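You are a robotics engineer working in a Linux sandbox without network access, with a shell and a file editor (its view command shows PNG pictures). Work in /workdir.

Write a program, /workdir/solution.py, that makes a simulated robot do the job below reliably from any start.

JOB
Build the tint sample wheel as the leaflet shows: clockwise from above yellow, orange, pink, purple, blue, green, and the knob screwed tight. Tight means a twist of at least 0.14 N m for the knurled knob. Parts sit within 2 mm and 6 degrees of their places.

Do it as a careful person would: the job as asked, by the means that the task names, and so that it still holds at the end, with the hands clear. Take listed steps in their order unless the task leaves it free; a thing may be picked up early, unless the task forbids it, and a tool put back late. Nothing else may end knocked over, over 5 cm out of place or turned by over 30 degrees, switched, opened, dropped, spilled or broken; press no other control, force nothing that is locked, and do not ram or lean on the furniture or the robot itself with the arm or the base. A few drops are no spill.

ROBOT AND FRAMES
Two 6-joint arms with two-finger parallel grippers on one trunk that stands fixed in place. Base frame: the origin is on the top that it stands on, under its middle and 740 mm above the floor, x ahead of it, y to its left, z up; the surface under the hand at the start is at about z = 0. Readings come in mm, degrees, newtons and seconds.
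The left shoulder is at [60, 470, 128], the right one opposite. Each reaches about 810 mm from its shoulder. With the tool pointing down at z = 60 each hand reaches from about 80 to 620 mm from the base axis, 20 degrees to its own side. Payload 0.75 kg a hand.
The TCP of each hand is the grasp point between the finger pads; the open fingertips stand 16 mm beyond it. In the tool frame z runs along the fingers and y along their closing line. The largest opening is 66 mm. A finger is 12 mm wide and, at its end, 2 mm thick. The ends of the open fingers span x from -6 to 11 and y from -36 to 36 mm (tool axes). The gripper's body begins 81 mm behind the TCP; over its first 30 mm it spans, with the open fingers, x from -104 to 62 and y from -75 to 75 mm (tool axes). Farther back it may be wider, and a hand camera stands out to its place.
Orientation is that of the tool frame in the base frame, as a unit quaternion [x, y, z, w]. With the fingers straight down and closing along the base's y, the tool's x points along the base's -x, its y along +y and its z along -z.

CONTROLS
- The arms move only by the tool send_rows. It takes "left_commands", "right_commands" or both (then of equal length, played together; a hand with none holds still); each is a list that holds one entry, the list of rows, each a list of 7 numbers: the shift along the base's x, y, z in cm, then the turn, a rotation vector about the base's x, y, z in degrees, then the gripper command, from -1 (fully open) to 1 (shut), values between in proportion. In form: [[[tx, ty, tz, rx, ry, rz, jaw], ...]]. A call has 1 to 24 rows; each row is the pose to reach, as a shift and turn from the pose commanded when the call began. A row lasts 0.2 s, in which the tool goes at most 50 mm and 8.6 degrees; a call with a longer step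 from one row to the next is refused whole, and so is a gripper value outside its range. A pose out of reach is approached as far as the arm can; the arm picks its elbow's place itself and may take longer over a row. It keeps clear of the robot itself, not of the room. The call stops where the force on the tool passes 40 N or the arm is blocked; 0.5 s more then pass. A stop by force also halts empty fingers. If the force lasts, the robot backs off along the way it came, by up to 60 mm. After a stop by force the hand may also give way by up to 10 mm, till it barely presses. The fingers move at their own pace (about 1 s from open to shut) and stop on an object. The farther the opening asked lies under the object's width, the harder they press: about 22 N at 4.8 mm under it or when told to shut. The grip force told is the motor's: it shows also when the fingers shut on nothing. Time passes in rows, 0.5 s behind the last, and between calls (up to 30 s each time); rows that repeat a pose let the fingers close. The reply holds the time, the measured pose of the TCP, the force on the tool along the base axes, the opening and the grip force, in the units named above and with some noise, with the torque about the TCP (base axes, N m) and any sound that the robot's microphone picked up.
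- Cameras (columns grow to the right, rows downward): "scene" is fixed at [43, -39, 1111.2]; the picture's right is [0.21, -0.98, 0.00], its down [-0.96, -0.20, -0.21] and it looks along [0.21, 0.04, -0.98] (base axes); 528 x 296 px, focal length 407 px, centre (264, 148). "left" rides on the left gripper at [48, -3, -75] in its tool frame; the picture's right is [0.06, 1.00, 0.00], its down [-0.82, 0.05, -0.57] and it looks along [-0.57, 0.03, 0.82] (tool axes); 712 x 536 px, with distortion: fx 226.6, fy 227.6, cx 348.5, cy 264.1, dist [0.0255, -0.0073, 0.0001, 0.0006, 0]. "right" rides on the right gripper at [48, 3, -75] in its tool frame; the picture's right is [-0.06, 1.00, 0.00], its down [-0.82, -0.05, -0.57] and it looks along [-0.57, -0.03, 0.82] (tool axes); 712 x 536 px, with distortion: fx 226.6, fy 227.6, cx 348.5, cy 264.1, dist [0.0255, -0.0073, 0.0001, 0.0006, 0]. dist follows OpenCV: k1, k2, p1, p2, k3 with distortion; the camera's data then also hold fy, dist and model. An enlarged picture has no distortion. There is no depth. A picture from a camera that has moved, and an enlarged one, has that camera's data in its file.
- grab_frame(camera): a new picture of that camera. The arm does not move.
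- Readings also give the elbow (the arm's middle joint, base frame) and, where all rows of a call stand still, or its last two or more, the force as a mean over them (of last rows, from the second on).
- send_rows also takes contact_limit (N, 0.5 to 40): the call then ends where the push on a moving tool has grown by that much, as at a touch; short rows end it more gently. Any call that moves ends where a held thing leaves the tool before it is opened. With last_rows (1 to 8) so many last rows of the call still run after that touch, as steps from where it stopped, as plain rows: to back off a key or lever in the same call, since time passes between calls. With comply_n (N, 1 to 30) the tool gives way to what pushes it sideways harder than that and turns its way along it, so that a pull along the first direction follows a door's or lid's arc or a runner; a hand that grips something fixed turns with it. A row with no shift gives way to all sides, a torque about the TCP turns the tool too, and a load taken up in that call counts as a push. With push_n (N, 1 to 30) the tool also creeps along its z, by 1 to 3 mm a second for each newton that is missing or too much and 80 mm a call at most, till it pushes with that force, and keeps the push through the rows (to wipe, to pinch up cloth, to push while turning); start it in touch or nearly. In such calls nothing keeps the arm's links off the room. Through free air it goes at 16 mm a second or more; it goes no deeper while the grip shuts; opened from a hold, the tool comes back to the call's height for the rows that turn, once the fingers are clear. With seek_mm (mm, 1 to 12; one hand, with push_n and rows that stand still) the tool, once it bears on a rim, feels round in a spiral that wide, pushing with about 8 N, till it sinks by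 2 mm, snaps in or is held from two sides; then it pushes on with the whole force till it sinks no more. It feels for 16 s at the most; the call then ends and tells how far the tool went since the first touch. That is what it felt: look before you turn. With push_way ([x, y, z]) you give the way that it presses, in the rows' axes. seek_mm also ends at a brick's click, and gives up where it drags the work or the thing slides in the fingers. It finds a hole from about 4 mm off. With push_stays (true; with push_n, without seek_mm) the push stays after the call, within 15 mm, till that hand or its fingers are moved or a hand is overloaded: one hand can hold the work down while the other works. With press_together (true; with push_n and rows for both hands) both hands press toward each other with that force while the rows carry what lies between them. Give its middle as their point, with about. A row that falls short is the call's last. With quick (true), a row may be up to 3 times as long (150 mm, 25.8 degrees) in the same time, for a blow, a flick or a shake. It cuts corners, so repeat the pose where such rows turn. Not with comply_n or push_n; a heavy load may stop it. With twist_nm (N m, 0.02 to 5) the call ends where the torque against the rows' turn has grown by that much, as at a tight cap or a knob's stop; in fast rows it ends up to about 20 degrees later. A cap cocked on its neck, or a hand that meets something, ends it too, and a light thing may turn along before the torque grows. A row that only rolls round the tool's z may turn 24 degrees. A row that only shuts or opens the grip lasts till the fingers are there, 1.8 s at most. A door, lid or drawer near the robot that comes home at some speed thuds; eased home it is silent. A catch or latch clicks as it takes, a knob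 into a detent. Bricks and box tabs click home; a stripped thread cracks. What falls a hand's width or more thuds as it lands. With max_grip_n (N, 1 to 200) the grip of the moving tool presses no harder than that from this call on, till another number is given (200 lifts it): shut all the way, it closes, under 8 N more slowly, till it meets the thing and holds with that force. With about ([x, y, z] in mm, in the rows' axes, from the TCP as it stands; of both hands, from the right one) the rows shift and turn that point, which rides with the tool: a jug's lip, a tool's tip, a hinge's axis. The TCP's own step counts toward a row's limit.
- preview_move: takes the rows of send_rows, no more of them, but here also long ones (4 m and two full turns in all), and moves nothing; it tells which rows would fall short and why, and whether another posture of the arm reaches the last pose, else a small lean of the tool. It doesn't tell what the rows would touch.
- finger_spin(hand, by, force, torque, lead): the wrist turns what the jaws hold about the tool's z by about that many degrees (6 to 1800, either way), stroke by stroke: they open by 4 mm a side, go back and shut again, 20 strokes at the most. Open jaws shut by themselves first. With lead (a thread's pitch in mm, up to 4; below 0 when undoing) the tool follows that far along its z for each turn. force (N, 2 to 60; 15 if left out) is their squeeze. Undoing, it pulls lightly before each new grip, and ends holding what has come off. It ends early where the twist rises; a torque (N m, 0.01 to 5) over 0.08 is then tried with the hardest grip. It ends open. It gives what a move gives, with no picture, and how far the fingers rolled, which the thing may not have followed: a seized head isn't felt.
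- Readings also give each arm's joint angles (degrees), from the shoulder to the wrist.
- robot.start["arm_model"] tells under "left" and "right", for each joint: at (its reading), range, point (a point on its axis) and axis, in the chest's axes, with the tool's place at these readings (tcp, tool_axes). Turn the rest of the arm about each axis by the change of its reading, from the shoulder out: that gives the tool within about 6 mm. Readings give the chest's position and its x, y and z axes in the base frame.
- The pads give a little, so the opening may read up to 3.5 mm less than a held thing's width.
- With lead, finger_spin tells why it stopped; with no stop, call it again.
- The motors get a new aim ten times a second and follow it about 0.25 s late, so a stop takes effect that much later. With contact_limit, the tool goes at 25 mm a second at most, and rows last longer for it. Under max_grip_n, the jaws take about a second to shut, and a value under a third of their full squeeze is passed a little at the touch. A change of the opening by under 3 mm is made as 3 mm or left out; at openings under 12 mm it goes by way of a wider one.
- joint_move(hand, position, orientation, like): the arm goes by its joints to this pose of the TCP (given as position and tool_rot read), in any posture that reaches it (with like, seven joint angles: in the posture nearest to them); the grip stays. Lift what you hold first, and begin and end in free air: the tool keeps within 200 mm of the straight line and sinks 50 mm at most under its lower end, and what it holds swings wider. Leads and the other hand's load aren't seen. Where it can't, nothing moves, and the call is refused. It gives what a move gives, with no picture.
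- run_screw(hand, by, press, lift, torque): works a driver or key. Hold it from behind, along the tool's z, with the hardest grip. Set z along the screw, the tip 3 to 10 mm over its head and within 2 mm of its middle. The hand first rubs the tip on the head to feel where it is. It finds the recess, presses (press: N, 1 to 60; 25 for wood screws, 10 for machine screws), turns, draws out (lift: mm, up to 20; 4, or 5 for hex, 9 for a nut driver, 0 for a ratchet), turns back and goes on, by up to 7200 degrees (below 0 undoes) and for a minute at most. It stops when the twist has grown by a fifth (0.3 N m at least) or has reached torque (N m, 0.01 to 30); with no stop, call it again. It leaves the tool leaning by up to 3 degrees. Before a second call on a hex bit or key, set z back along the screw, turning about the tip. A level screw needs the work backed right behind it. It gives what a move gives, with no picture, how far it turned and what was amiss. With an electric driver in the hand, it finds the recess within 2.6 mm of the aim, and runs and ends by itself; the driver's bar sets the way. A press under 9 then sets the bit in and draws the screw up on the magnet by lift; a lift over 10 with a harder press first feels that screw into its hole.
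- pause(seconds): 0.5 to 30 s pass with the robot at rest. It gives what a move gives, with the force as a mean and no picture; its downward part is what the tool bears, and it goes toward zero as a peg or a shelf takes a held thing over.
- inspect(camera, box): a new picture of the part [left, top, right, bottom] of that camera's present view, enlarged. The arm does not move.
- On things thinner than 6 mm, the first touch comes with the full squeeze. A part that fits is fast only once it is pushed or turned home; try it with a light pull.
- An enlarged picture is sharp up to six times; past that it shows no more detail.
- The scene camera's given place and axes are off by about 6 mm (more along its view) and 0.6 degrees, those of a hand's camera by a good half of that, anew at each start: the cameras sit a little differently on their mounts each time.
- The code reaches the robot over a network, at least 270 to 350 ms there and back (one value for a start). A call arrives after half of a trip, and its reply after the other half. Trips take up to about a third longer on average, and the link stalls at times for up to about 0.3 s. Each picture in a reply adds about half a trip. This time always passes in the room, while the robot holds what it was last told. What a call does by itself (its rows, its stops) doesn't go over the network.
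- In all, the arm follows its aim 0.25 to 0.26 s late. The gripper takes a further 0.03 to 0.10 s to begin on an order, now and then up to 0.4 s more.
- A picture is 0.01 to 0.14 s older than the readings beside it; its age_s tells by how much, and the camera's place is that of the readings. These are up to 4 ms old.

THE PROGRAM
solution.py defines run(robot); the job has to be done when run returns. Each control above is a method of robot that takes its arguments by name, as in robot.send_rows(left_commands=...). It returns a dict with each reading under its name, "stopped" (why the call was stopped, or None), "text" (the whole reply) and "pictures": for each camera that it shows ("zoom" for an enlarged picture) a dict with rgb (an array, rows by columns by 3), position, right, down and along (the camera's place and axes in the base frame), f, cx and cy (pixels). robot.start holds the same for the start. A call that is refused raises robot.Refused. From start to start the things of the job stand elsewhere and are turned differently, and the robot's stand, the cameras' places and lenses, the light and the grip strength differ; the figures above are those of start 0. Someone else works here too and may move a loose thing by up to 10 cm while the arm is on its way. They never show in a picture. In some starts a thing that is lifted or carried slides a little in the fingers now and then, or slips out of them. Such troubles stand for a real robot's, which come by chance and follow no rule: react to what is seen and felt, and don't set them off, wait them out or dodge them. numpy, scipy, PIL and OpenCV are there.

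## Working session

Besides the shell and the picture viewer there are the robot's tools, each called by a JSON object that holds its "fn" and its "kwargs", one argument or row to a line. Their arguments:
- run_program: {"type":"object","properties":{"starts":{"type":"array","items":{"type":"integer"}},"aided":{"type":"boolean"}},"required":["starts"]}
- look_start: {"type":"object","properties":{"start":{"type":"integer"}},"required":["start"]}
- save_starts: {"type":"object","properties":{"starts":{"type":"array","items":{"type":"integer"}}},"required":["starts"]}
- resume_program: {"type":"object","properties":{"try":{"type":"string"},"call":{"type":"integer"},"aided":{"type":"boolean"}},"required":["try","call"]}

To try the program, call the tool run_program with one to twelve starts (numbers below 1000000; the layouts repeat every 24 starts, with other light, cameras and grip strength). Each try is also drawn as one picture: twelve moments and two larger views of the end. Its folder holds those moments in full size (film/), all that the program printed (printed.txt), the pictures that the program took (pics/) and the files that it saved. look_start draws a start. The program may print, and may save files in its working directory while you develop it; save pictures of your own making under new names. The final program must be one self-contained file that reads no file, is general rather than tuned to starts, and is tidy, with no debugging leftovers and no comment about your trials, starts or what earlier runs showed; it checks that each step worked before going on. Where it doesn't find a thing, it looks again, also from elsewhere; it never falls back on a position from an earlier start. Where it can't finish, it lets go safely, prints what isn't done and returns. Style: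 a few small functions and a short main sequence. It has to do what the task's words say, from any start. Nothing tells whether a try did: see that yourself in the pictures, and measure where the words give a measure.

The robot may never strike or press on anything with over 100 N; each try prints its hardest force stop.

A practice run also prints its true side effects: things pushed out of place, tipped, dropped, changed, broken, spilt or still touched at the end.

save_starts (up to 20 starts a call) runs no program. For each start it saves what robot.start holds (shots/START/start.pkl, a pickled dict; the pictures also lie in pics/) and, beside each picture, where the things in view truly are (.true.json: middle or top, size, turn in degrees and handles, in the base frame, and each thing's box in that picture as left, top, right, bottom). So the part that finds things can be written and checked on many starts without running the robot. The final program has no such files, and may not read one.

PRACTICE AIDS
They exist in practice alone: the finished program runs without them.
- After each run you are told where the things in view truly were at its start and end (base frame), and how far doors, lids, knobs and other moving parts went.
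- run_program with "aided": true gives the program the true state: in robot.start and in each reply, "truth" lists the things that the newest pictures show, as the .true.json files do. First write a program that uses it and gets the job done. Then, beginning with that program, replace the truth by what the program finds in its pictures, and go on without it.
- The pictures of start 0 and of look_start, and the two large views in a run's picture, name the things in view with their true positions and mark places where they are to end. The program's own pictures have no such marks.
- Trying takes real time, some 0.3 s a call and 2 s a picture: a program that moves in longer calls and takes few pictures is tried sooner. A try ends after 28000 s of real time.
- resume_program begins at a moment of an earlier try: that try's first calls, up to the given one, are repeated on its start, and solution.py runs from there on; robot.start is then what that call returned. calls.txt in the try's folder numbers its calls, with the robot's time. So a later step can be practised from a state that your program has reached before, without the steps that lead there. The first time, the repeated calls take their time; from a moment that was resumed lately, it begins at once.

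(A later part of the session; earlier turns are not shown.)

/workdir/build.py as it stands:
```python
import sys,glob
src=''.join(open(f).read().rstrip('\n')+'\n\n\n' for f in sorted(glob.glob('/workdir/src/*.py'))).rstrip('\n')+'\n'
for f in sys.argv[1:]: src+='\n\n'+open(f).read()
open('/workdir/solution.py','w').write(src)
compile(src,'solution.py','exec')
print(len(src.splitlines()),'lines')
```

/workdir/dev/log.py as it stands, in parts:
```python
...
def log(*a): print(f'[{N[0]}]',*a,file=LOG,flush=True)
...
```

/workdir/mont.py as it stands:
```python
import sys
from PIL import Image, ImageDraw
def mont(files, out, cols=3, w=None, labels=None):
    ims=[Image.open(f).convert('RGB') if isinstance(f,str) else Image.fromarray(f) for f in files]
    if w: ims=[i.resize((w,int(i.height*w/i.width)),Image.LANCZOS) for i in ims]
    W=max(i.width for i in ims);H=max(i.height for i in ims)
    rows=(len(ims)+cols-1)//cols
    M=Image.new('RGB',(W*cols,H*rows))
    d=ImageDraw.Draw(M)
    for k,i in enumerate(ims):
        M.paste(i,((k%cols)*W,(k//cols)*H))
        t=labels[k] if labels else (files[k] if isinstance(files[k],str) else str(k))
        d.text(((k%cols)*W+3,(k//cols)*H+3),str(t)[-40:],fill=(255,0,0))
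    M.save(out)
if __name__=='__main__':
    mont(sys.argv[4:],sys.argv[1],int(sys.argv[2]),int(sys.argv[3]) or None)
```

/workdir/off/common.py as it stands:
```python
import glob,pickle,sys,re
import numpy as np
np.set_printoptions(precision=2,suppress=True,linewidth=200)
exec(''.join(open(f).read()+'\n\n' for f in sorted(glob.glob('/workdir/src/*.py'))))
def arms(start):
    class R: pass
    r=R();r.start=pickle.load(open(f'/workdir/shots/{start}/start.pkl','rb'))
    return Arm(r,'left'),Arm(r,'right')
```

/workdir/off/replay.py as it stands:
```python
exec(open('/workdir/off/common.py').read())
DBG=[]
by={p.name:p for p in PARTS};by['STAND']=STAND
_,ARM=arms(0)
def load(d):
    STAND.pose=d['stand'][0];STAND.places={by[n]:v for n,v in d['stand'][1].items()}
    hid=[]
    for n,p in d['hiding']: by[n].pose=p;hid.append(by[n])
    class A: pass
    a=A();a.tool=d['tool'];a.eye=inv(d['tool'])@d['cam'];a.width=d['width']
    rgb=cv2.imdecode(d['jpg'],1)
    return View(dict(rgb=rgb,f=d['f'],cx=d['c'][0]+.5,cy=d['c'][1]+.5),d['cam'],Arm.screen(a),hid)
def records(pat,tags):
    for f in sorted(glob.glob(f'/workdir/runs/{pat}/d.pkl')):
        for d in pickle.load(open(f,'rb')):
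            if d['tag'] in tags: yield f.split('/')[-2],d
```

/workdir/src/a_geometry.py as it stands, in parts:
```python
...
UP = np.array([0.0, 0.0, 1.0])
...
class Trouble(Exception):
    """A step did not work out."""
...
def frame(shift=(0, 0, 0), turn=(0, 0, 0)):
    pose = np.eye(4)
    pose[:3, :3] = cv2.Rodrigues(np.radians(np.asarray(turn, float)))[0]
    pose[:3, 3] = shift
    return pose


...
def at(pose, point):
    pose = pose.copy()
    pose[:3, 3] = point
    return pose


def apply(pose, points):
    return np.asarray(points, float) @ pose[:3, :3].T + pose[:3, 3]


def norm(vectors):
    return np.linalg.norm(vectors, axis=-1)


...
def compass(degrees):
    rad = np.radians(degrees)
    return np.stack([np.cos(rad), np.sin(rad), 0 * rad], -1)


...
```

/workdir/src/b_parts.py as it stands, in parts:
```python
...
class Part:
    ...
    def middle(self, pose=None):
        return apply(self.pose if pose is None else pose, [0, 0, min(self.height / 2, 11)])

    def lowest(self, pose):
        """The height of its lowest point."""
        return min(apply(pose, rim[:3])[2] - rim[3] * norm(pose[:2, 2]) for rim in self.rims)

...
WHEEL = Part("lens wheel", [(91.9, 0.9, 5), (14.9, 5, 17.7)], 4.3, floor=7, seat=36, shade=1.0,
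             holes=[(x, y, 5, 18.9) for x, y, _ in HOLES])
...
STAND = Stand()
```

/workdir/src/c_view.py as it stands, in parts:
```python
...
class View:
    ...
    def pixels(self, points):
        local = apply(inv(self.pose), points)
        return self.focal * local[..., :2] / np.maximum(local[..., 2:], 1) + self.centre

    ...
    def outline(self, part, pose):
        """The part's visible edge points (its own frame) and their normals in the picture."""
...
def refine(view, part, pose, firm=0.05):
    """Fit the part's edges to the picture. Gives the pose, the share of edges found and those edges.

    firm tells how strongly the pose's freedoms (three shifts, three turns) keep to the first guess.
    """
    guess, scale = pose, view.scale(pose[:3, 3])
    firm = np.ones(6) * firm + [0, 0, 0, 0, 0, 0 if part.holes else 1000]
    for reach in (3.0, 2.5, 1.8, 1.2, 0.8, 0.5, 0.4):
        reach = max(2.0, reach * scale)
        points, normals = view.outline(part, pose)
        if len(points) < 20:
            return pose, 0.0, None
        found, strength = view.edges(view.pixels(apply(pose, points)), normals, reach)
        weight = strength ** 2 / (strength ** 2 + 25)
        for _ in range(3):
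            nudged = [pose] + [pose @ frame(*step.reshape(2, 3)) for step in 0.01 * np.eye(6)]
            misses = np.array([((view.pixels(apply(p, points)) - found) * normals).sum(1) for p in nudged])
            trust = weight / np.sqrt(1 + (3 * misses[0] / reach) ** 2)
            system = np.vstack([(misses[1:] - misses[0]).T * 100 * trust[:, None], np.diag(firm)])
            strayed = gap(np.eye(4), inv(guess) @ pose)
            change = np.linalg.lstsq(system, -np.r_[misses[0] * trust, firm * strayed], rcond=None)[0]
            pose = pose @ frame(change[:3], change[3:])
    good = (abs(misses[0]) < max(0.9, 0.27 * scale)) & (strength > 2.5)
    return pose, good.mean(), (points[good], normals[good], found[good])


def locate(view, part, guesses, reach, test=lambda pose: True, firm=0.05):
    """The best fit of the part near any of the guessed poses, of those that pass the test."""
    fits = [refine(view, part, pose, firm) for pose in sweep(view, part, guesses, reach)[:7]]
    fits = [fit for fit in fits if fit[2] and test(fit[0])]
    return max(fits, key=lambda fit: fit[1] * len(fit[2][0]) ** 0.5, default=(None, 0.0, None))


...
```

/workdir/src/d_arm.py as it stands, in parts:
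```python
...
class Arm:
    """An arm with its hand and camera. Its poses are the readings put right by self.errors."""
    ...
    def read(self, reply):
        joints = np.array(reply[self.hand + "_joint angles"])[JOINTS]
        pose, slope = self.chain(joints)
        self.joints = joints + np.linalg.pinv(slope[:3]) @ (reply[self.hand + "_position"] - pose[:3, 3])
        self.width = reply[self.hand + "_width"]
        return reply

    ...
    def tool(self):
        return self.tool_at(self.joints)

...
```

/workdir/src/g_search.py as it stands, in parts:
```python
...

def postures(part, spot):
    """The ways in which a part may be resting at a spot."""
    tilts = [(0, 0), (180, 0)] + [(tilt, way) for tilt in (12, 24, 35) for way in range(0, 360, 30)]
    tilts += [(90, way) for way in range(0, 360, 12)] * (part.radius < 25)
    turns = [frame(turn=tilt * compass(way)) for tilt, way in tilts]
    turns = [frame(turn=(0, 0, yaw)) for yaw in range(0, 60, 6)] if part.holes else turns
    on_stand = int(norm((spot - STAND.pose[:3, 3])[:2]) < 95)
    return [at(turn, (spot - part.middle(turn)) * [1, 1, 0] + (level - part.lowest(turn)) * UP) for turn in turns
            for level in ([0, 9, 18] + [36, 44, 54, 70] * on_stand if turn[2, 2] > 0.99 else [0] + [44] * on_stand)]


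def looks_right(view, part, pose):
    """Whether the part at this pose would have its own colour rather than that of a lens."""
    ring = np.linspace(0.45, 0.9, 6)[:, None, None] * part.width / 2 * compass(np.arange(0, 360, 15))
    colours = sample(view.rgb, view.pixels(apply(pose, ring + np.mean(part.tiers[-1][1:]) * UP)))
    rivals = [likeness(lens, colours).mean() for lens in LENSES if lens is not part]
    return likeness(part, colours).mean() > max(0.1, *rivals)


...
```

View /tmp/m.png

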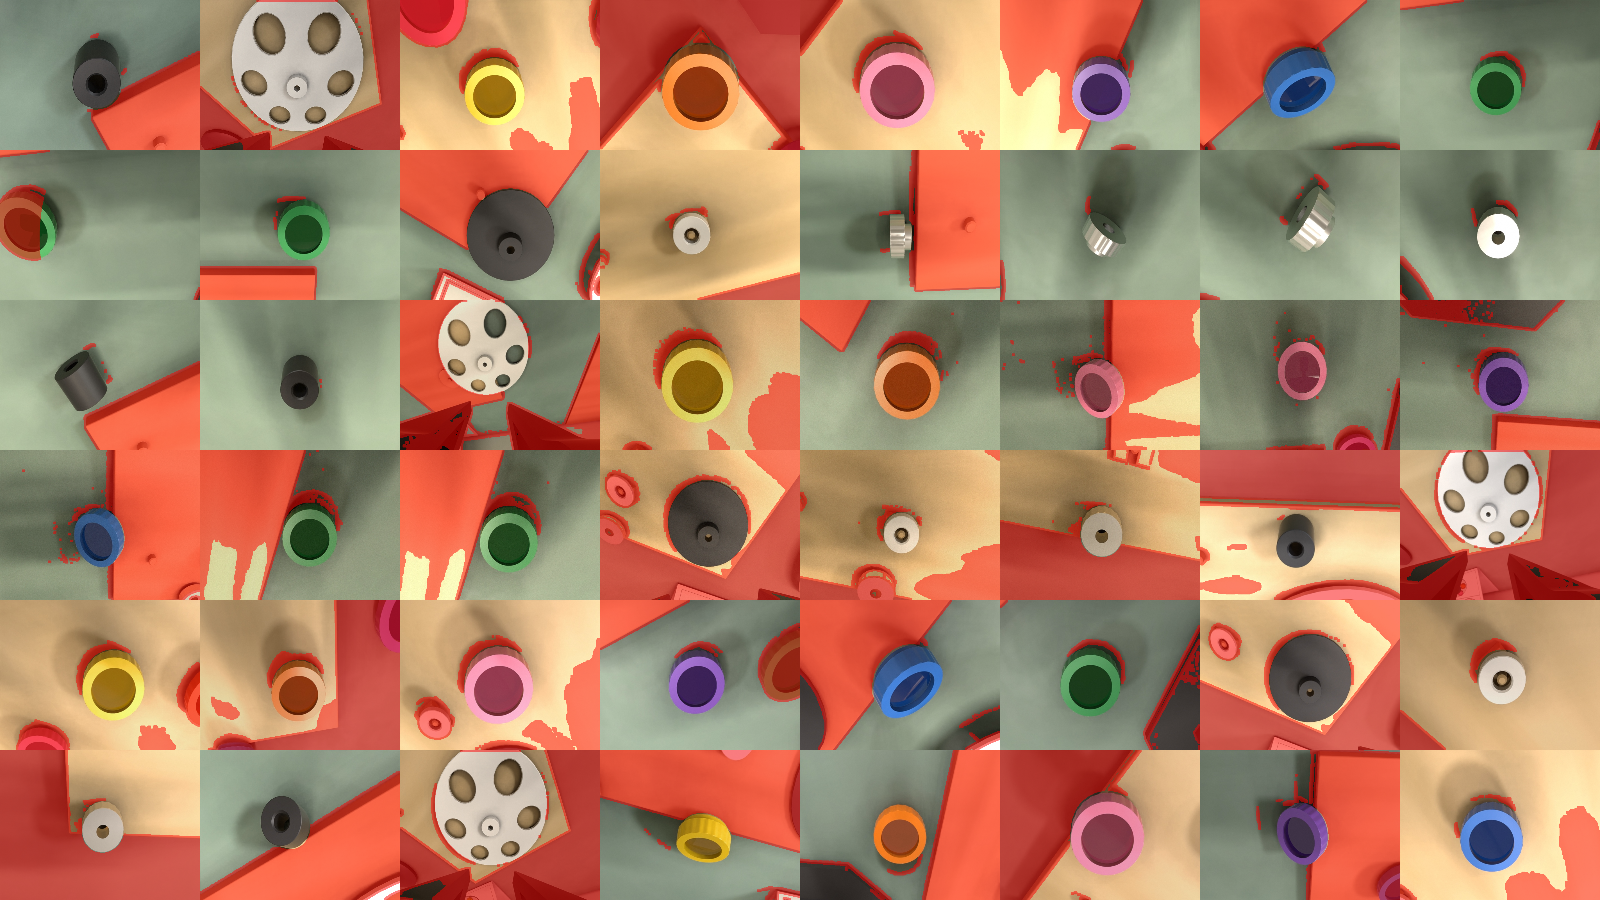

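```bash
cd /workdir; cat > dev/drop.py <<'E'
DICE=None;PLAN={}
_follow2=Arm.follow
def follow2(s,path):
    global DICE
    if DICE is None: DICE=np.random.default_rng(int(abs(s.zero).sum()*1000+abs(s.mount).sum()*1000))
    if s.held and TAG[-1] in('pick','insert') and not TIP[0]:
        n=s.held.name
        if n not in PLAN: PLAN[n]=int(DICE.integers(0,3)) if DICE.random()<0.7 else -1
        PLAN[n]-=1
        if PLAN[n]==-1:
            k=int(DICE.integers(1,len(path)+1))
            _follow2(s,path[:k])
            log('   DROP',n,'at',s.tool[:3,3]);print('injected drop',n,s.tool[:3,3].round())
            s.jaw=float(np.clip(1-(s.width+6)/33,-1,1));_follow2(s,[s.joints])
            s.jaw=1.0;_follow2(s,[s.joints]*2)
            raise Trouble('injected')
    return _follow2(s,path)
Arm.follow=follow2
E
python3 build.py dev/log.py dev/drop.py
```

```text
1252 lines
```

{"fn": "run_program", "kwargs": {
  "starts": [24,25,26,28]
}}

```text
start 24: the program ran to its end; ended at 480 s after 266 calls; force stops 0; side effects: none; picture: runs/028_start24/film.png
truly, at the start (base frame, mm): spacer sleeve middle [212.0, 130.0, 11.0], turned -64.0 degrees; lens wheel middle [389.0, 274.0, 27.0], turned -87.0 degrees; yellow sample lens middle [319.0, -337.0, 21.0], turned 28.0 degrees; orange sample lens middle [247.0, -226.0, 21.0], turned -56.0 degrees; pink sample lens middle [339.0, -403.0, 21.0], turned -90.0 degrees; purple sample lens middle [215.0, -446.0, 11.0], turned 19.0 degrees; blue sample lens middle [339.0, -247.0, 21.0], turned -90.0 degrees; green sample lens middle [202.0, -327.0, 9.0], turned 89.0 degrees; keeper disc middle [429.0, -257.0, 20.0], turned -90.0 degrees; nylon washer middle [429.0, -350.0, 22.0], turned -90.0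 degrees; knurled knob middle [460.0, -393.0, 20.0], turned -22.0 degrees; right tint wheel parts board middle [359.0, -325.0, 12.0], turned -90.0 degrees; left tint wheel parts board middle [372.0, 256.0, 12.0], turned -87.0 degrees; tint wheel leaflet middle [617.0, -124.0, 133.0], turned -88.0 degrees; red tape gun middle [273.0, 829.0, 29.0], turned 10.0 degrees; wheel foot middle [359.0, -45.0, 45.0], turned -90.0 degrees
truly, at the end (base frame, mm): spacer sleeve middle [359.0, -45.0, 25.0], turned -45.0 degrees; lens wheel middle [366.0, 41.0, 53.0], turned -136.0 degrees; yellow sample lens middle [319.0, -337.0, 21.0], turned 28.0 degrees; orange sample lens middle [247.0, -226.0, 21.0], turned -56.0 degrees; pink sample lens middle [339.0, -403.0, 21.0], turned -90.0 degrees; purple sample lens middle [215.0, -446.0, 11.0], turned 19.0 degrees; blue sample lens middle [339.0, -247.0, 21.0], turned -90.0 degrees; green sample lens middle [202.0, -327.0, 9.0], turned 89.0 degrees; keeper disc middle [429.0, -257.0, 20.0], turned -90.0 degrees; nylon washer middle [429.0, -350.0, 22.0], turned -90.0 degrees; knurled knob middle [460.0, -393.0, 20.0], turned -22.0 degrees; right tint wheel parts board middle [359.0, -325.0, 12.0], turned -90.0 degrees; wheel foot middle [359.0, -45.0, 45.0], turned -90.0 degrees; left tint wheel parts board middle [371.0, 256.0, 12.0], turned -87.0 degrees; tint wheel leaflet middle [617.0, -124.0, 133.0], turned -88.0 degrees
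injected drop lens wheel [368.  41. 135.]
lens wheel: injected
lens wheel: the stand was not found
lens wheel: the stand was not found
lens wheel: the stand was not found
lens wheel: it was not found
lens wheel: the stand was not found
lens wheel: it was not found
lens wheel: the stand was not found
Stopped: the lens wheel could not be fitted. Not fitted: lens wheel, yellow lens, orange lens, pink lens, purple lens, blue lens, green lens, keeper disc, nylon washer, knurled knob.
calls 266 cpu 44

start 25: the program ran to its end; ended at 602 s after 345 calls; force stops 0; side effects: none; picture: runs/028_start25/film.png
truly, at the start (base frame, mm): spacer sleeve middle [163.0, 205.0, 11.0], turned 86.0 degrees; lens wheel middle [365.0, 322.0, 21.0], turned -59.0 degrees; yellow sample lens middle [317.0, -347.0, 21.0], turned 63.0 degrees; orange sample lens middle [125.0, -313.0, 9.0], turned -149.0 degrees; pink sample lens middle [278.0, -459.0, 17.0], turned -16.0 degrees; purple sample lens middle [214.0, -374.0, 21.0], turned 132.0 degrees; blue sample lens middle [267.0, -227.0, 21.0], turned 11.0 degrees; green sample lens middle [170.0, -240.0, 15.0], turned 109.0 degrees; keeper disc middle [372.0, -194.0, 19.0], turned -180.0 degrees; nylon washer middle [379.0, -350.0, 22.0], turned -90.0 degrees; knurled knob middle [430.0, -431.0, 20.0], turned -138.0 degrees; wheel foot middle [309.0, -45.0, 45.0], turned -90.0 degrees; right tint wheel parts board middle [309.0, -325.0, 12.0], turned -90.0 degrees; left tint wheel parts board middle [329.0, 210.0, 12.0], turned -95.0 degrees; tint wheel leaflet middle [579.0, -45.0, 133.0], turned -90.0 degrees
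truly, at the end (base frame, mm): spacer sleeve middle [308.0, -44.0, 25.0], turned 74.0 degrees; lens wheel middle [317.0, -37.0, 91.0], turned -66.0 degrees; yellow sample lens middle [317.0, -347.0, 21.0], turned 63.0 degrees; orange sample lens middle [125.0, -313.0, 9.0], turned -149.0 degrees; pink sample lens middle [278.0, -459.0, 17.0], turned -16.0 degrees; purple sample lens middle [214.0, -374.0, 21.0], turned 132.0 degrees; blue sample lens middle [267.0, -227.0, 21.0], turned 11.0 degrees; green sample lens middle [170.0, -240.0, 15.0], turned 109.0 degrees; keeper disc middle [372.0, -194.0, 19.0], turned -180.0 degrees; nylon washer middle [379.0, -350.0, 22.0], turned -90.0 degrees; knurled knob middle [430.0, -431.0, 20.0], turned -138.0 degrees; right tint wheel parts board middle [309.0, -325.0, 12.0], turned -90.0 degrees; wheel foot middle [309.0, -44.0, 45.0], turned -90.0 degrees; left tint wheel parts board middle [329.0, 210.0, 12.0], turned -95.0 degrees; tint wheel leaflet middle [579.0, -45.0, 133.0], turned -90.0 degrees
injected drop spacer sleeve [311. -44. 133.]
spacer sleeve: injected
injected drop lens wheel [311. -38. 134.]
lens wheel: injected
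lens wheel: the stand was not found
lens wheel: the stand was not found
lens wheel: the stand was not found
lens wheel: it was not found
lens wheel: the stand was not found
lens wheel: it was not found
lens wheel: the stand was not found
Stopped: the lens wheel could not be fitted. Not fitted: lens wheel, yellow lens, orange lens, pink lens, purple lens, blue lens, green lens, keeper disc, nylon washer, knurled knob.
calls 345 cpu 51

start 26: the program ran to its end; ended at 1736 s after 1023 calls; force stops 0; side effects: none; picture: runs/028_start26/film.png
truly, at the start (base frame, mm): spacer sleeve middle [167.0, 176.0, 12.0], turned -102.0 degrees; lens wheel middle [344.0, 216.0, 27.0], turned -98.0 degrees; yellow sample lens middle [289.0, -325.0, 21.0], turned -90.0 degrees; orange sample lens middle [217.0, -247.0, 21.0], turned -90.0 degrees; pink sample lens middle [326.0, -395.0, 21.0], turned -116.0 degrees; purple sample lens middle [201.0, -379.0, 21.0], turned 134.0 degrees; blue sample lens middle [289.0, -247.0, 21.0], turned -90.0 degrees; green sample lens middle [135.0, -304.0, 9.0], turned -68.0 degrees; keeper disc middle [379.0, -257.0, 20.0], turned -90.0 degrees; nylon washer middle [379.0, -350.0, 22.0], turned -90.0 degrees; knurled knob middle [395.0, -448.0, 20.0], turned 127.0 degrees; right tint wheel parts board middle [309.0, -325.0, 12.0], turned -90.0 degrees; left tint wheel parts board middle [324.0, 200.0, 12.0], turned -98.0 degrees
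truly, at the end (base frame, mm): lens wheel middle [309.0, -48.0, 45.0], turned -172.0 degrees; yellow sample lens middle [368.0, -72.0, 45.0], turned -122.0 degrees; orange sample lens middle [317.0, -111.0, 45.0], turned -49.0 degrees; pink sample lens middle [258.0, -87.0, 45.0], turned -92.0 degrees; purple sample lens middle [250.0, -24.0, 45.0], turned -109.0 degrees; blue sample lens middle [301.0, 15.0, 45.0], turned -85.0 degrees; green sample lens middle [360.0, -9.0, 45.0], turned 47.0 degrees; keeper disc middle [309.0, -47.0, 62.0], turned -123.0 degrees; nylon washer middle [309.0, -47.0, 72.0], turned -90.0 degrees; knurled knob middle [309.0, -47.0, 83.0], turned 163.0 degrees; right tint wheel parts board middle [308.0, -326.0, 12.0], turned -90.0 degrees; left tint wheel parts board middle [323.0, 202.0, 12.0], turned -97.0 degrees
injected drop spacer sleeve [270. -12. 139.]
spacer sleeve: injected
injected drop lens wheel [361. 217. 137.]
lens wheel: injected
injected drop yellow lens [ 302. -324.  134.]
yellow lens: injected
orange lens: stopped in row 3 (right hand): the held thing left the tool; the commanded pose is now the measured one
injected drop pink lens [ 338. -388.  139.]
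pink lens: injected
injected drop purple lens [ 216. -378.   73.]
purple lens: injected
purple lens: it cannot be made out in the fingers
injected drop green lens [ 144. -298.   48.]
green lens: injected
injected drop nylon washer [ 391. -348.  139.]
nylon washer: injected
calls 1023 cpu 140

start 28: the program ran to its end; ended at 1655 s after 996 calls; force stops 0; side effects: none; picture: runs/028_start28/film.png
truly, at the start (base frame, mm): spacer sleeve middle [138.0, 168.0, 11.0], turned 86.0 degrees; lens wheel middle [335.0, 350.0, 21.0], turned 0.0 degrees; yellow sample lens middle [242.0, -349.0, 21.0], turned -118.0 degrees; orange sample lens middle [138.0, -301.0, 9.0], turned -22.0 degrees; pink sample lens middle [292.0, -445.0, 21.0], turned 79.0 degrees; purple sample lens middle [227.0, -270.0, 21.0], turned 13.0 degrees; blue sample lens middle [294.0, -251.0, 21.0], turned -90.0 degrees; green sample lens middle [126.0, -220.0, 9.0], turned -106.0 degrees; keeper disc middle [384.0, -261.0, 20.0], turned -90.0 degrees; nylon washer middle [384.0, -354.0, 22.0], turned -90.0 degrees; knurled knob middle [315.0, -387.0, 20.0], turned 169.0 degrees; left tint wheel parts board middle [313.0, 230.0, 12.0], turned -84.0 degrees; right tint wheel parts board middle [314.0, -329.0, 12.0], turned -90.0 degrees; red tape gun middle [223.0, 829.0, 29.0], turned 10.0 degrees
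truly, at the end (base frame, mm): lens wheel middle [305.0, -33.0, 45.0], turned -55.0 degrees; yellow sample lens middle [363.0, -61.0, 45.0], turned -144.0 degrees; orange sample lens middle [310.0, -96.0, 45.0], turned -43.0 degrees; pink sample lens middle [252.0, -69.0, 45.0], turned 32.0 degrees; purple sample lens middle [248.0, -6.0, 45.0], turned -53.0 degrees; blue sample lens middle [300.0, 30.0, 45.0], turned -163.0 degrees; green sample lens middle [358.0, 3.0, 45.0], turned -89.0 degrees; keeper disc middle [305.0, -33.0, 62.0], turned 43.0 degrees; nylon washer middle [306.0, -33.0, 72.0], turned 82.0 degrees; knurled knob middle [305.0, -34.0, 83.0], turned -24.0 degrees; right tint wheel parts board middle [313.0, -331.0, 12.0], turned -90.0 degrees; left tint wheel parts board middle [313.0, 230.0, 12.0], turned -84.0 degrees
spacer sleeve: it is no longer where it was
injected drop spacer sleeve [163. 219.  81.]
spacer sleeve: injected
injected drop yellow lens [ 278. -316.  138.]
yellow lens: injected
injected drop orange lens [ 133. -297.   65.]
orange lens: injected
injected drop purple lens [ 244. -243.  129.]
purple lens: injected
injected drop blue lens [287.  21.  82.]
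blue lens: injected
injected drop keeper disc [ 341. -154.  138.]
keeper disc: injected
injected drop nylon washer [ 381. -350.  138.]
nylon washer: injected
injected drop knurled knob [ 311. -385.   72.]
knurled knob: injected
calls 996 cpu 130
```

```bash
cd /workdir; sed -n '/DROP lens wheel/,$p' runs/028_start24/log.txt | cut -c1-170 | head -60; ls runs/028_start24/v*.jpg | tail -32 | xargs -n1 basename | tr '\n' ' '; echo; ls runs/028_start25/v*.jpg | tail -32 | xargs -n1 basename | tr '\n' ' '
```

```text
[133]    DROP lens wheel at [367.66  40.79 135.24]
[135] ! insert Trouble('injected')
[135] ! fit Trouble('injected')
[135] > back_off right
[135] > back_off left
[136]    open_to 16.00 -> 16.1
[136] > find_stand left
[139]    locate STAND sup 0.32 n 103 <[360.18 -42.45  -0.93] z[-0.01  0.01  1.  ]> d [ 0.04 -0.62 -0.79 -0.25 -0.19 -0.  ]
[142]    locate STAND sup 0.41 n 129 <[360.29 -42.41  -1.5 ] z[0. 0. 1.]> d [ 0.14 -0.58 -1.36 -0.03  0.19 -0.  ]
[145]    locate STAND sup 0.43 n 139 <[360.47 -42.16  -1.01] z[0. 0. 1.]> d [ 0.33 -0.33 -0.87 -0.    0.2  -0.  ]
[145] ! find_stand Trouble('the stand was not found')
[145] > back_off right
[145] > back_off left
[145] > find_stand left
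[148]    locate STAND sup 0.34 n 106 <[360.17 -42.63  -1.48] z[-0.01  0.01  1.  ]> d [ 0.02 -0.8  -1.34 -0.27 -0.23 -0.  ]
[151]    locate STAND sup 0.38 n 124 <[360.47 -42.93  -1.86] z[-0.01  0.01  1.  ]> d [ 0.32 -1.1  -1.72 -0.38 -0.13 -0.  ]
[154]    locate STAND sup 0.41 n 133 <[360.68 -42.01  -1.31] z[-0.  0.  1.]> d [ 0.53 -0.18 -1.17  0.03  0.01  0.  ]
[154] ! find_stand Trouble('the stand was not found')
[154] > back_off right
[154] > back_off left
[154] > find_stand left
[157]    locate STAND sup 0.41 n 129 <[360.2  -42.42  -1.35] z[-0.  0.  1.]> d [ 0.06 -0.59 -1.21 -0.07  0.16 -0.  ]
[161]    locate STAND sup 0.42 n 135 <[360.38 -42.29  -1.37] z[-0.  0.  1.]> d [ 0.23 -0.46 -1.23 -0.03  0.12 -0.  ]
[164]    locate STAND sup 0.43 n 140 <[360.55 -42.36  -1.38] z[0. 0. 1.]> d [ 0.41 -0.53 -1.24  0.03  0.36 -0.  ]
[164] ! find_stand Trouble('the stand was not found')
[164] > back_off left
[164] > back_off right
[166] > find_stand right
[169]    locate STAND sup 0.70 n 216 <[360.13 -41.94  -0.09] z[-0.01 -0.01  1.  ]> d [-0.02 -0.11  0.05  0.72 -0.2   0.  ]
[169] > fit right lens wheel
[169] > is_seated right lens wheel
[169] < is_seated False
[169] > find right lens wheel
[172]    locate lens wheel sup 0.20 n 138 <[372.42  54.6    7.85] z[-0.   -0.01  1.  ]> 
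[183]    locate lens wheel sup 0.21 n 152 <[411.39  37.64  18.45] z[ 0.04 -0.01  1.  ]> 
[186]    locate lens wheel sup 0.18 n 108 <[386.14  47.73   1.59] z[0.02 0.01 1.  ]> 
[198]    locate lens wheel sup 0.17 n 123 <[374.7   55.97   7.7 ] z[0.02 0.01 1.  ]> 
[201]    locate lens wheel sup 0.18 n 101 <[384.89  49.57  -0.7 ] z[-0.05  0.02  1.  ]> 
[201] ! find Trouble('it was not found')
[201] ! fit Trouble('it was not found')
[201] > back_off right
[201] > back_off left
[203] > find_stand left
[207]    locate STAND sup 0.32 n 100 <[360.62 -42.56  -1.37] z[-0.01  0.    1.  ]> d [ 0.49 -0.62 -1.29 -0.85 -0.01 -0.01]
[210]    locate STAND sup 0.39 n 125 <[360.36 -42.41  -1.68] z[-0.  0.  1.]> d [ 0.23 -0.47 -1.59 -0.69  0.25 -0.  ]
[213]    locate STAND sup 0.42 n 136 <[360.59 -42.52  -1.29] z[-0.  0.  1.]> d [ 0.46 -0.58 -1.2  -0.64  0.31 -0.  ]
[213] ! find_stand Trouble('the stand was not found')
[213] > back_off left
[213] > back_off right
[215] > find_stand right
[219]    locate STAND sup 0.82 n 258 <[360.35 -41.93   0.03] z[ 0.   -0.02  1.  ]> d [0.22 0.01 0.11 0.34 0.39 0.01]
[219] > fit right lens wheel
[219] > is_seated right lens wheel
[219] < is_seated False
[219] > find right lens wheel
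[222]    locate lens wheel sup 0.22 n 127 <[389.91  46.42   1.32] z[ 0.06 -0.01  1.  ]> 
[225]    locate lens wheel sup 0.22 n 129 <[382.83  49.65   2.02] z[0.02 0.04 1.  ]> 
[236]    locate lens wheel sup 0.19 n 115 <[386.54  48.15   0.15] z[ 0. -0.  1.]> 
[239]    locate lens wheel sup 0.20 n 139 <[375.62  46.01  20.81] z[-0.01 -0.01  1.  ]> 
[251]    locate lens wheel sup 0.18 n 127 <[381.4   44.36   6.77] z[-0.01  0.02  1.  ]> 
v113_is_seated.jpg v114_is_seated.jpg v118_find.jpg v123_pick.jpg v139_find_stand.jpg v142_find_stand.jpg v145_find_stand.jpg v148_find_stand.jpg v151_find_stand.jpg v154_find_stand.jpg v157_find_stand.jpg v161_find_stand.jpg v164_find_stand.jpg v169_find_stand.jpg v172_find.jpg v183_find.jpg v186_find.jpg v198_find.jpg v201_find.jpg v207_find_stand.jpg v210_find_stand.jpg v213_find_stand.jpg v219_find_stand.jpg v222_find.jpg v225_find.jpg v236_find.jpg v239_find.jpg v251_find.jpg v254_find.jpg v260_find_stand.jpg v263_find_stand.jpg v266_find_stand.jpg 
v209_find_stand.jpg v212_find_stand.jpg v215_find_stand.jpg v218_find_stand.jpg v221_find_stand.jpg v224_find_stand.jpg v227_find_stand.jpg v231_find_stand.jpg v234_find.jpg v237_find.jpg v248_find.jpg v252_find.jpg v256_find.jpg v268_find.jpg v271_find.jpg v274_find.jpg v277_find.jpg v283_find_stand.jpg v286_find_stand.jpg v289_find_stand.jpg v294_find_stand.jpg v297_find.jpg v300_find.jpg v303_find.jpg v314_find.jpg v317_find.jpg v329_find.jpg v332_find.jpg v335_find.jpg v339_find_stand.jpg v342_find_stand.jpg v345_find_stand.jpg 
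```

```bash
cd /workdir; A=runs/028_start24; B=runs/028_start25; python3 mont.py /tmp/m.png 3 440 $A/v139* $A/v169* $A/v172* $B/v209* $B/v231* $B/v234*; for n in 26 28; do grep -A14 'DROP' runs/028_start$n/log.txt | grep -E 'DROP|locate (spacer|lens|yell|oran|pink|purp|blue|green|keep|nylon|knur)' | cut -c1-150; done
```

```text
[111]    DROP spacer sleeve at [270.32 -11.84 139.44]
[121]    locate spacer sleeve sup 0.25 n 14 <[259.27  -8.84  73.34] z[0.87 0.32 0.37]> 
[134]    locate spacer sleeve sup 0.94 n 87 <[ 83.87 103.41  21.68] z[-0.01 -0.01 -1.  ]> 
[184]    DROP lens wheel at [360.67 217.46 136.87]
[193]    locate lens wheel sup 0.91 n 588 <[357.63 217.5   23.52] z[-0.13  0.02  0.99]> 
[244]    DROP yellow lens at [ 302.37 -323.74  134.43]
[254]    locate yellow lens sup 0.92 n 132 <[ 300.86 -325.65   12.19] z[ 0.   -0.01  1.  ]> 
[409]    DROP pink lens at [ 338.24 -388.05  139.49]
[420]    locate pink lens sup 0.20 n 29 <[ 321.14 -383.34   11.12] z[-0.53 -0.3   0.79]> 
[434]    locate pink lens sup 0.92 n 131 <[ 307.16 -383.88   12.45] z[-0. -0.  1.]> 
[481]    DROP purple lens at [ 216.05 -377.96   72.89]
[494]    locate purple lens sup 0.11 n 21 <[ 190.46 -390.32   16.98] z[ 0.77  0.64 -0.01]> 
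[507]    locate purple lens sup 0.82 n 122 <[ 185.02 -395.48    7.79] z[-0.39 -0.01  0.92]> 
[643]    DROP green lens at [ 144.4  -298.5    48.11]
[659]    locate green lens sup 0.95 n 135 <[ 143.84 -312.46    0.68] z[0.01 0.   1.  ]> 
[778]    DROP nylon washer at [ 391.25 -347.87  139.37]
[788]    locate nylon washer sup 0.00 n 0 None 
[801]    locate nylon washer sup 0.86 n 70 <[ 460.32 -348.5    -0.6 ] z[ 0.01 -0.01  1.  ]> 
[113]    DROP spacer sleeve at [162.73 218.62  81.48]
[127]    locate spacer sleeve sup 0.95 n 71 <[162.33 232.97   0.34] z[0. 0. 1.]> 
[223]    DROP yellow lens at [ 278.5  -316.41  137.94]
[233]    locate yellow lens sup 0.94 n 137 <[ 275.75 -318.91   11.01] z[-0.   -0.01  1.  ]> 
[292]    DROP orange lens at [ 133.07 -297.41   65.09]
[306]    locate orange lens sup 0.94 n 136 <[ 132.06 -303.34   -0.89] z[0. 0. 1.]> 
[409]    DROP purple lens at [ 244.34 -243.09  128.64]
[422]    locate purple lens sup 0.89 n 130 <[ 243.59 -242.41   11.05] z[ 0. -0.  1.]> 
[482]    DROP blue lens at [287.39  20.67  81.88]
[492]    locate blue lens sup 0.92 n 132 <[288.01  18.22  35.51] z[-0. -0.  1.]> 
[609]    DROP keeper disc at [ 340.64 -154.17  137.61]
[618]    locate keeper disc sup 0.76 n 195 <[ 345.92 -160.31   25.44] z[ 0.12 -0.54  0.84]> 
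[679]    DROP nylon washer at [ 380.76 -349.68  137.88]
[691]    locate nylon washer sup 0.00 n 0 None 
[704]    locate nylon washer sup 0.32 n 25 <[ 310.29 -388.71    5.49] z[0.54 0.22 0.81]> 
[786]    DROP knurled knob at [ 310.66 -385.28   71.85]
[799]    locate knurled knob sup 1.00 n 91 <[ 313.85 -389.67   12.01] z[ 0.01 -0.    1.  ]> 
```

View /tmp/m.png

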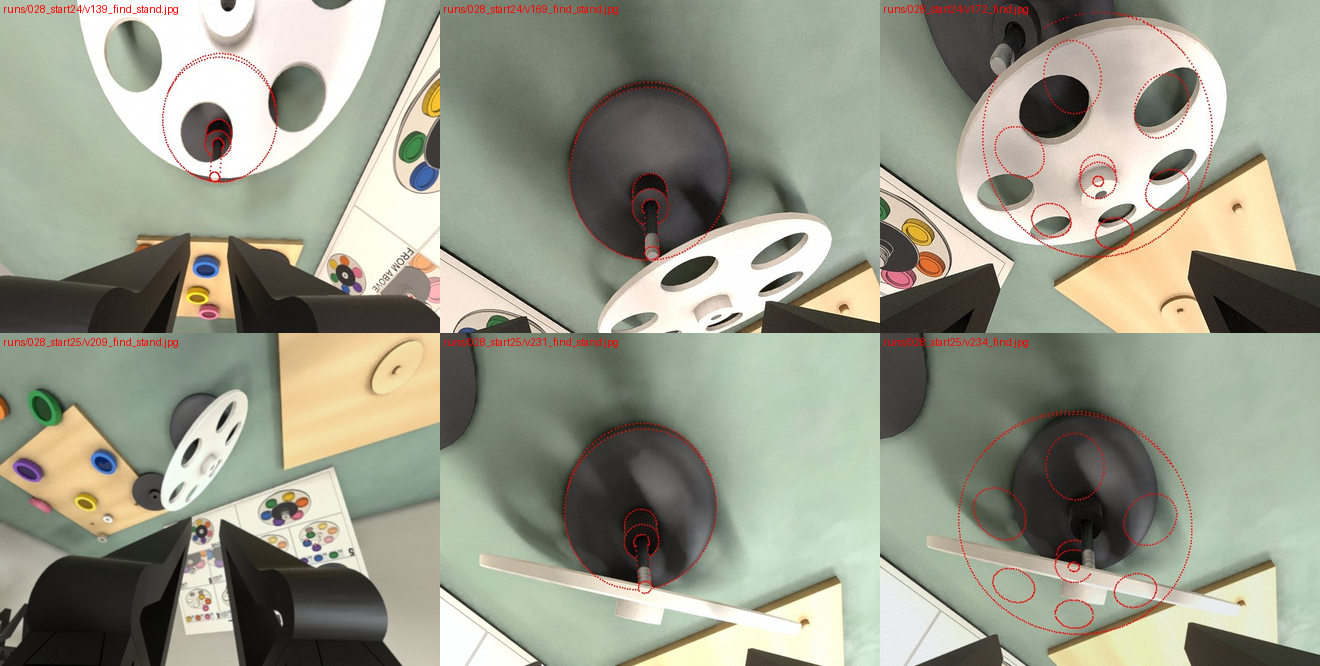

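```bash
cd /workdir; grep -n -B8 'held thing left' runs/028_start26/log.txt | cut -c1-220 | head -14; grep -n 'STOPPED' runs/025_start8/log.txt | cut -c1-260
cat > off/r4.py <<'E'
exec(open('/workdir/off/replay.py').read())
import time
ims=[]
for pat,ns in(('028_start24',(172,183,186,222,236)),('028_start25',(234,237,248,297,314))):
  for run,d in records(pat,('find',)):
    if d['n'] not in ns: continue
    v=load(d);part=by[d['part']];spot=part.middle(d['guesses'][0]);t=time.time()
    pose,sup,e=locate(v,part,postures(part,spot),24)
    print(run,d['n'],spot,len(postures(part,spot)),round(sup,2),None if pose is None else (part.middle(pose),pose[:3,2]),round(time.time()-t,1),flush=True)
    im=v.rgb.copy()
    if pose is not None:
        for u in v.pixels(apply(pose,v.outline(part,pose)[0])): cv2.circle(im,tuple(int(x) for x in u.round()),2,(255,0,0),-1)
    ims.append(cv2.resize(im[...,::-1],(300,226)))
while len(ims)%5: ims.append(ims[0]*0)
cv2.imwrite('/tmp/m.png',np.vstack([np.hstack(ims[i:i+5]) for i in range(0,len(ims),5)]))
E
cp -r src /tmp/src_028
python3 - <<'E'
s=open('src/g_search.py').read()
a=s.index('def postures');b=s.index('def looks_right')
s=s[:a]+'''def postures(part, spot):
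    """The ways in which a part may be resting at a spot."""
    tilts = [(0, 0), (180, 0)] + [(tilt, way) for tilt in (12, 24, 36, 50) for way in range(0, 360, 30)]
    tilts += [(90, way) for way in range(0, 360, 12)] * (part.radius < 25)
    turns = [frame(turn=tilt * compass(way)) @ frame(turn=(0, 0, yaw))
             for tilt, way in tilts for yaw in (range(0, 60, 10) if part.holes else [0])]
    on_stand = int(norm((spot - STAND.pose[:3, 3])[:2]) < 95)
    return [at(turn, (spot - part.middle(turn)) * [1, 1, 0] + (level - part.lowest(turn)) * UP) for turn in turns
            for level in ([0, 9, 18] + [36, 44, 54, 70] * on_stand if turn[2, 2] > 0.99 else [0] + [44] * on_stand)]


'''+s[b:]
open('src/g_search.py','w').write(s)
s=open('src/c_view.py').read()
s=s.replace("for reach in (3.0, 2.5, 1.8, 1.2, 0.8, 0.5, 0.4):","for reach in (9, 9, 7, 5, 4) * (part is WHEEL) + (3, 2.5, 1.8, 1.2, 0.8, 0.5, 0.4):")
open('src/c_view.py','w').write(s)
E
python3 off/r4.py
```

```text
246-[307]        [-0.49 -0.39 -0.1 ] F [0.9 2.3 1.5]
247-[307]    lower -> -0.10 tilt [ 0.59  0.49 -0.52] joints [ 52.  -2. 132.   0.  53.  73.]
248-[308]    open_to 0.00 -> 41.6
249-[309] > insert right orange lens
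250-[313] > measure_load right orange lens
251-[314]    locate orange lens sup 0.95 n 123 <[ 341.18 -108.03   63.74] z[ 0.   -0.01  1.  ]> d [ 0.28 -0.7  -1.19  0.29  0.37  0.  ]
252-[315]    locate STAND sup 0.90 n 316 <[322.19 -43.7   -0.51] z[ 0. -0.  1.]> d [-0.1   0.38  0.19  0.06  0.11 -0.09]
253-[316]        [ 1.85 -1.81 10.6 ] F [1.  1.4 1.1]
254:[317] STOPPED send_rows stopped in row 3 (right hand): the held thing left the tool; the commanded pose is now the measured one [172.0, -324.9, 373.0] [332.3, -113.5, 72.6] [316.4, 443.2, 250.3]
255:[317] ! insert Trouble('stopped in row 3 (right hand): the held thing left the tool; the commanded pose is now the measured one')
256:[317] ! fit Trouble('stopped in row 3 (right hand): the held thing left the tool; the commanded pose is now the measured one')
70:[114] STOPPED send_rows stopped in row 7 (left hand): the held thing left the tool; the commanded pose is now the measured one [38.9, -471.9, 433.0] [340.6, -441.4, 250.2] [380.8, 287.5, 132.1]
028_start24 172 [369.05  39.08   7.95] 630 0.88 (array([366.74,  43.79,  52.22]), array([0.01, 0.5 , 0.87])) 13.4
028_start24 183 [391.28  28.6    7.95] 630 0.89 (array([366.28,  43.8 ,  52.19]), array([0.01, 0.5 , 0.87])) 13.1
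028_start24 186 [361.87  43.3    7.95] 630 0.89 (array([366.57,  43.84,  52.38]), array([0.01, 0.5 , 0.87])) 12.9
028_start24 222 [369.05  39.08   7.95] 630 0.9 (array([366.92,  43.45,  52.32]), array([0.01, 0.49, 0.87])) 13.7
028_start24 236 [387.6   28.6    7.95] 630 0.89 (array([366.71,  43.88,  52.32]), array([0.01, 0.5 , 0.87])) 13.4
028_start25 234 [311.93 -39.53   7.95] 630 0.51 (array([308.06,  -3.16, 117.78]), array([0.06, 0.72, 0.69])) 14.0
028_start25 237 [255.26 131.52   7.95] 312 0.09 (array([256.73, 159.21,  65.81]), array([-0.66, -0.04,  0.75])) 7.9
028_start25 248 [380.25 -30.22   7.95] 630 0.62 (array([406.84, -20.92,  97.46]), array([0.76, 0.  , 0.65])) 14.9
028_start25 297 [311.93 -39.53   7.95] 630 0.19 (array([321.22, -46.45,  77.39]), array([0.66, 0.39, 0.65])) 15.1
028_start25 314 [365.54 -41.25   7.95] 630 0.43 (array([388.45, -49.21, 111.42]), array([0.74, 0.02, 0.67])) 14.8
```

View /tmp/m.png

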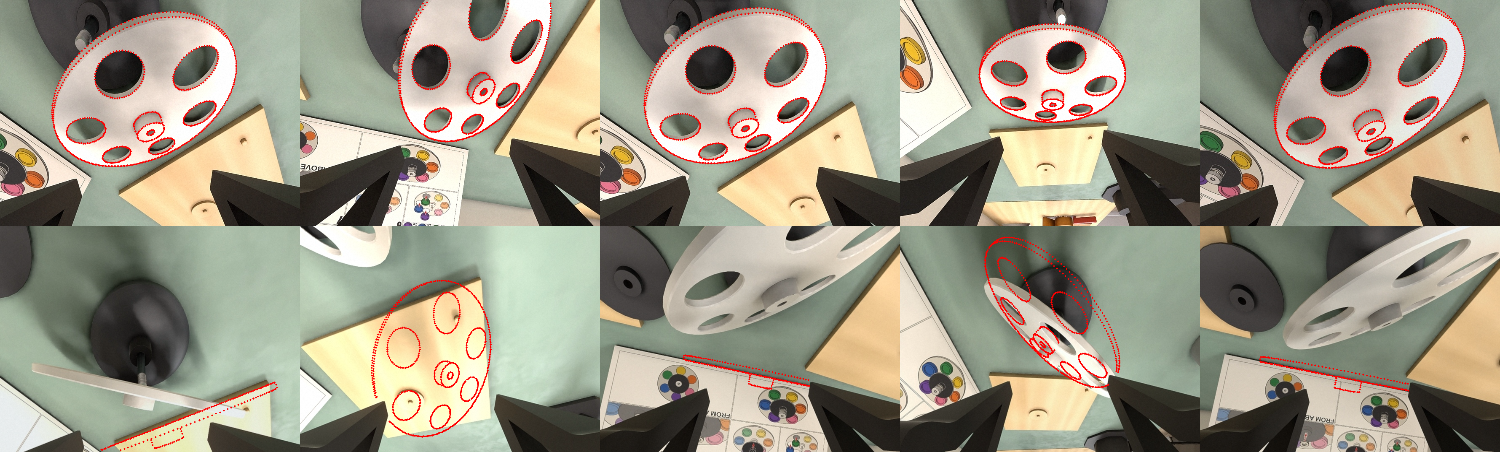

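```bash
cd /workdir; sed -i 's/for tilt in (12, 24, 36, 50)/for tilt in (12, 24, 36)/' src/g_search.py; grep -n -B28 -A22 'cannot be made out' runs/028_start26/log.txt | grep -v '^[0-9]*-\[[0-9]*\]        ' | cut -c1-190 | head -60; grep -h -A6 '> find ' runs/02[578]*/log.txt | grep locate | grep -v STAND | awk '{p=$3; if($5=="sup") s=$6; else s=$5; if (s>0.4 && s<0.8) print p,s}' | sort | tr '\n' ';'
```

```text
403-[490] > is_seated right purple lens
404-[490] < is_seated False
405-[490] > find right purple lens
406-[494]    locate purple lens sup 0.11 n 21 <[ 190.46 -390.32   16.98] z[ 0.77  0.64 -0.01]> 
407-[507]    locate purple lens sup 0.82 n 122 <[ 185.02 -395.48    7.79] z[-0.39 -0.01  0.92]> 
408-[507] > pick right purple lens view
409-[507] > plan_grasp right purple lens view 60.50
410-[508] PREVIEW right hand would fall short: row 4, 5, 6 (row 4: the arm would meet the robot's body; short by 4.0 mm and 7.0 degrees; another posture of the arm reaches the last pose)
411-[509] PREVIEW right hand would fall short: row 3, 4, 5, 6 (row 3: the arm would meet the robot's body; short by 4.0 mm and 6.0 degrees; no clear posture reaches the last pose from here; 
412-[510] PREVIEW right hand would fall short: row 3, 4, 5, 6 (row 3: the arm would meet the robot's body; short by 2.0 mm and 4.0 degrees; no clear posture reaches the last pose from here)
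413-[511] PREVIEW right hand would fall short: row 4, 5, 6 (row 4: the arm would meet the robot's body; short by 4.0 mm and 7.0 degrees; another posture of the arm reaches the last pose)
414-[512] PREVIEW right hand would fall short: row 4, 5, 6 (row 4: the arm would meet the robot's body; short by 13.0 mm and 19.0 degrees; no clear posture reaches the last pose from here)
415-[513] PREVIEW right hand would fall short: row 3, 4, 5, 6 (row 3: the arm would meet the robot's body; short by 5.0 mm and 10.0 degrees; no clear posture reaches the last pose from here;
416-[514] PREVIEW right hand would fall short: row 5, 6 (row 5: the arm would meet the robot's body; short by 9.0 mm and 14.0 degrees; another posture of the arm reaches the last pose)
417-[515] PREVIEW right hand would fall short: row 4, 5, 6 (row 4: the arm would meet the robot's body; short by 4.0 mm and 8.0 degrees; no clear posture reaches the last pose from here)
418-[516] < plan_grasp <[ 182.73 -391.38   31.23] z[-0.49 -0.44 -0.75]>
419-[517]    open_to 60.50 -> 60.5
420-[522]    locate purple lens sup 0.81 n 128 <[ 185.91 -394.27    6.32] z[-0.4   0.01  0.92]> d [ 0.88  1.21 -1.47 -0.68 -0.38 -0.29]
427-[528]    lower -> 0.63 tilt [-0.47  0.22 -0.25] joints [  37.    7.  136.   -4.   82. -162.]
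428-[529]    open_to 0.00 -> 42.0
429-[530] > measure_load right purple lens
430-[531]    locate purple lens sup 0.44 n 66 <[ 177.43 -400.15  108.55] z[-0.21  0.09  0.97]> d [-6.17 -4.87 -5.13 -4.78 11.19 -2.12]
431:[531] ! measure_load Trouble('it cannot be made out in the fingers')
432:[531] ! fit Trouble('it cannot be made out in the fingers')
433-[531] > back_off left
434-[531] > back_off right
435-[531] > set_down right purple lens
444-[547]    lower -> 5.14 tilt [ 0.31 -0.32 -3.  ] joints [ 93.  18. 120. -52.  65. 132.]
445-[547] > release right purple lens
446-[548]    open_to 52.50 -> 52.8
447-[549] > find_stand right
448-[553]    locate STAND sup 0.85 n 793 <[322.83 -43.87  -0.33] z[-0.   -0.01  1.  ]> d [-0.07  0.02  0.34  0.02 -0.01 -0.02]
449-[553] > fit right purple lens
450-[553] > is_seated right purple lens
451-[553] < is_seated False
452-[553] > find right purple lens
453-[557]    locate purple lens sup 0.93 n 134 <[ 161.51 -128.68   -0.1 ] z[-0.01 -0.01  1.  ]> 
454-[557] > pick right purple lens view
blue 0.78;blue 0.78;blue 0.79;blue 0.79;keeper 0.75;keeper 0.76;keeper 0.77;keeper 0.77;keeper 0.78;keeper 0.78;keeper 0.78;keeper 0.78;keeper 0.79;keeper 0.79;keeper 0.79;keeper 0.79;keeper 0.79;knurled 0.41;knurled 0.48;knurled 0.56;knurled 0.60;knurled 0.62;nylon 0.48;nylon 0.64;pink 0.78;pink 0.78;purple 0.74;purple 0.79;spacer 0.48;spacer 0.65;yellow 0.79;
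```

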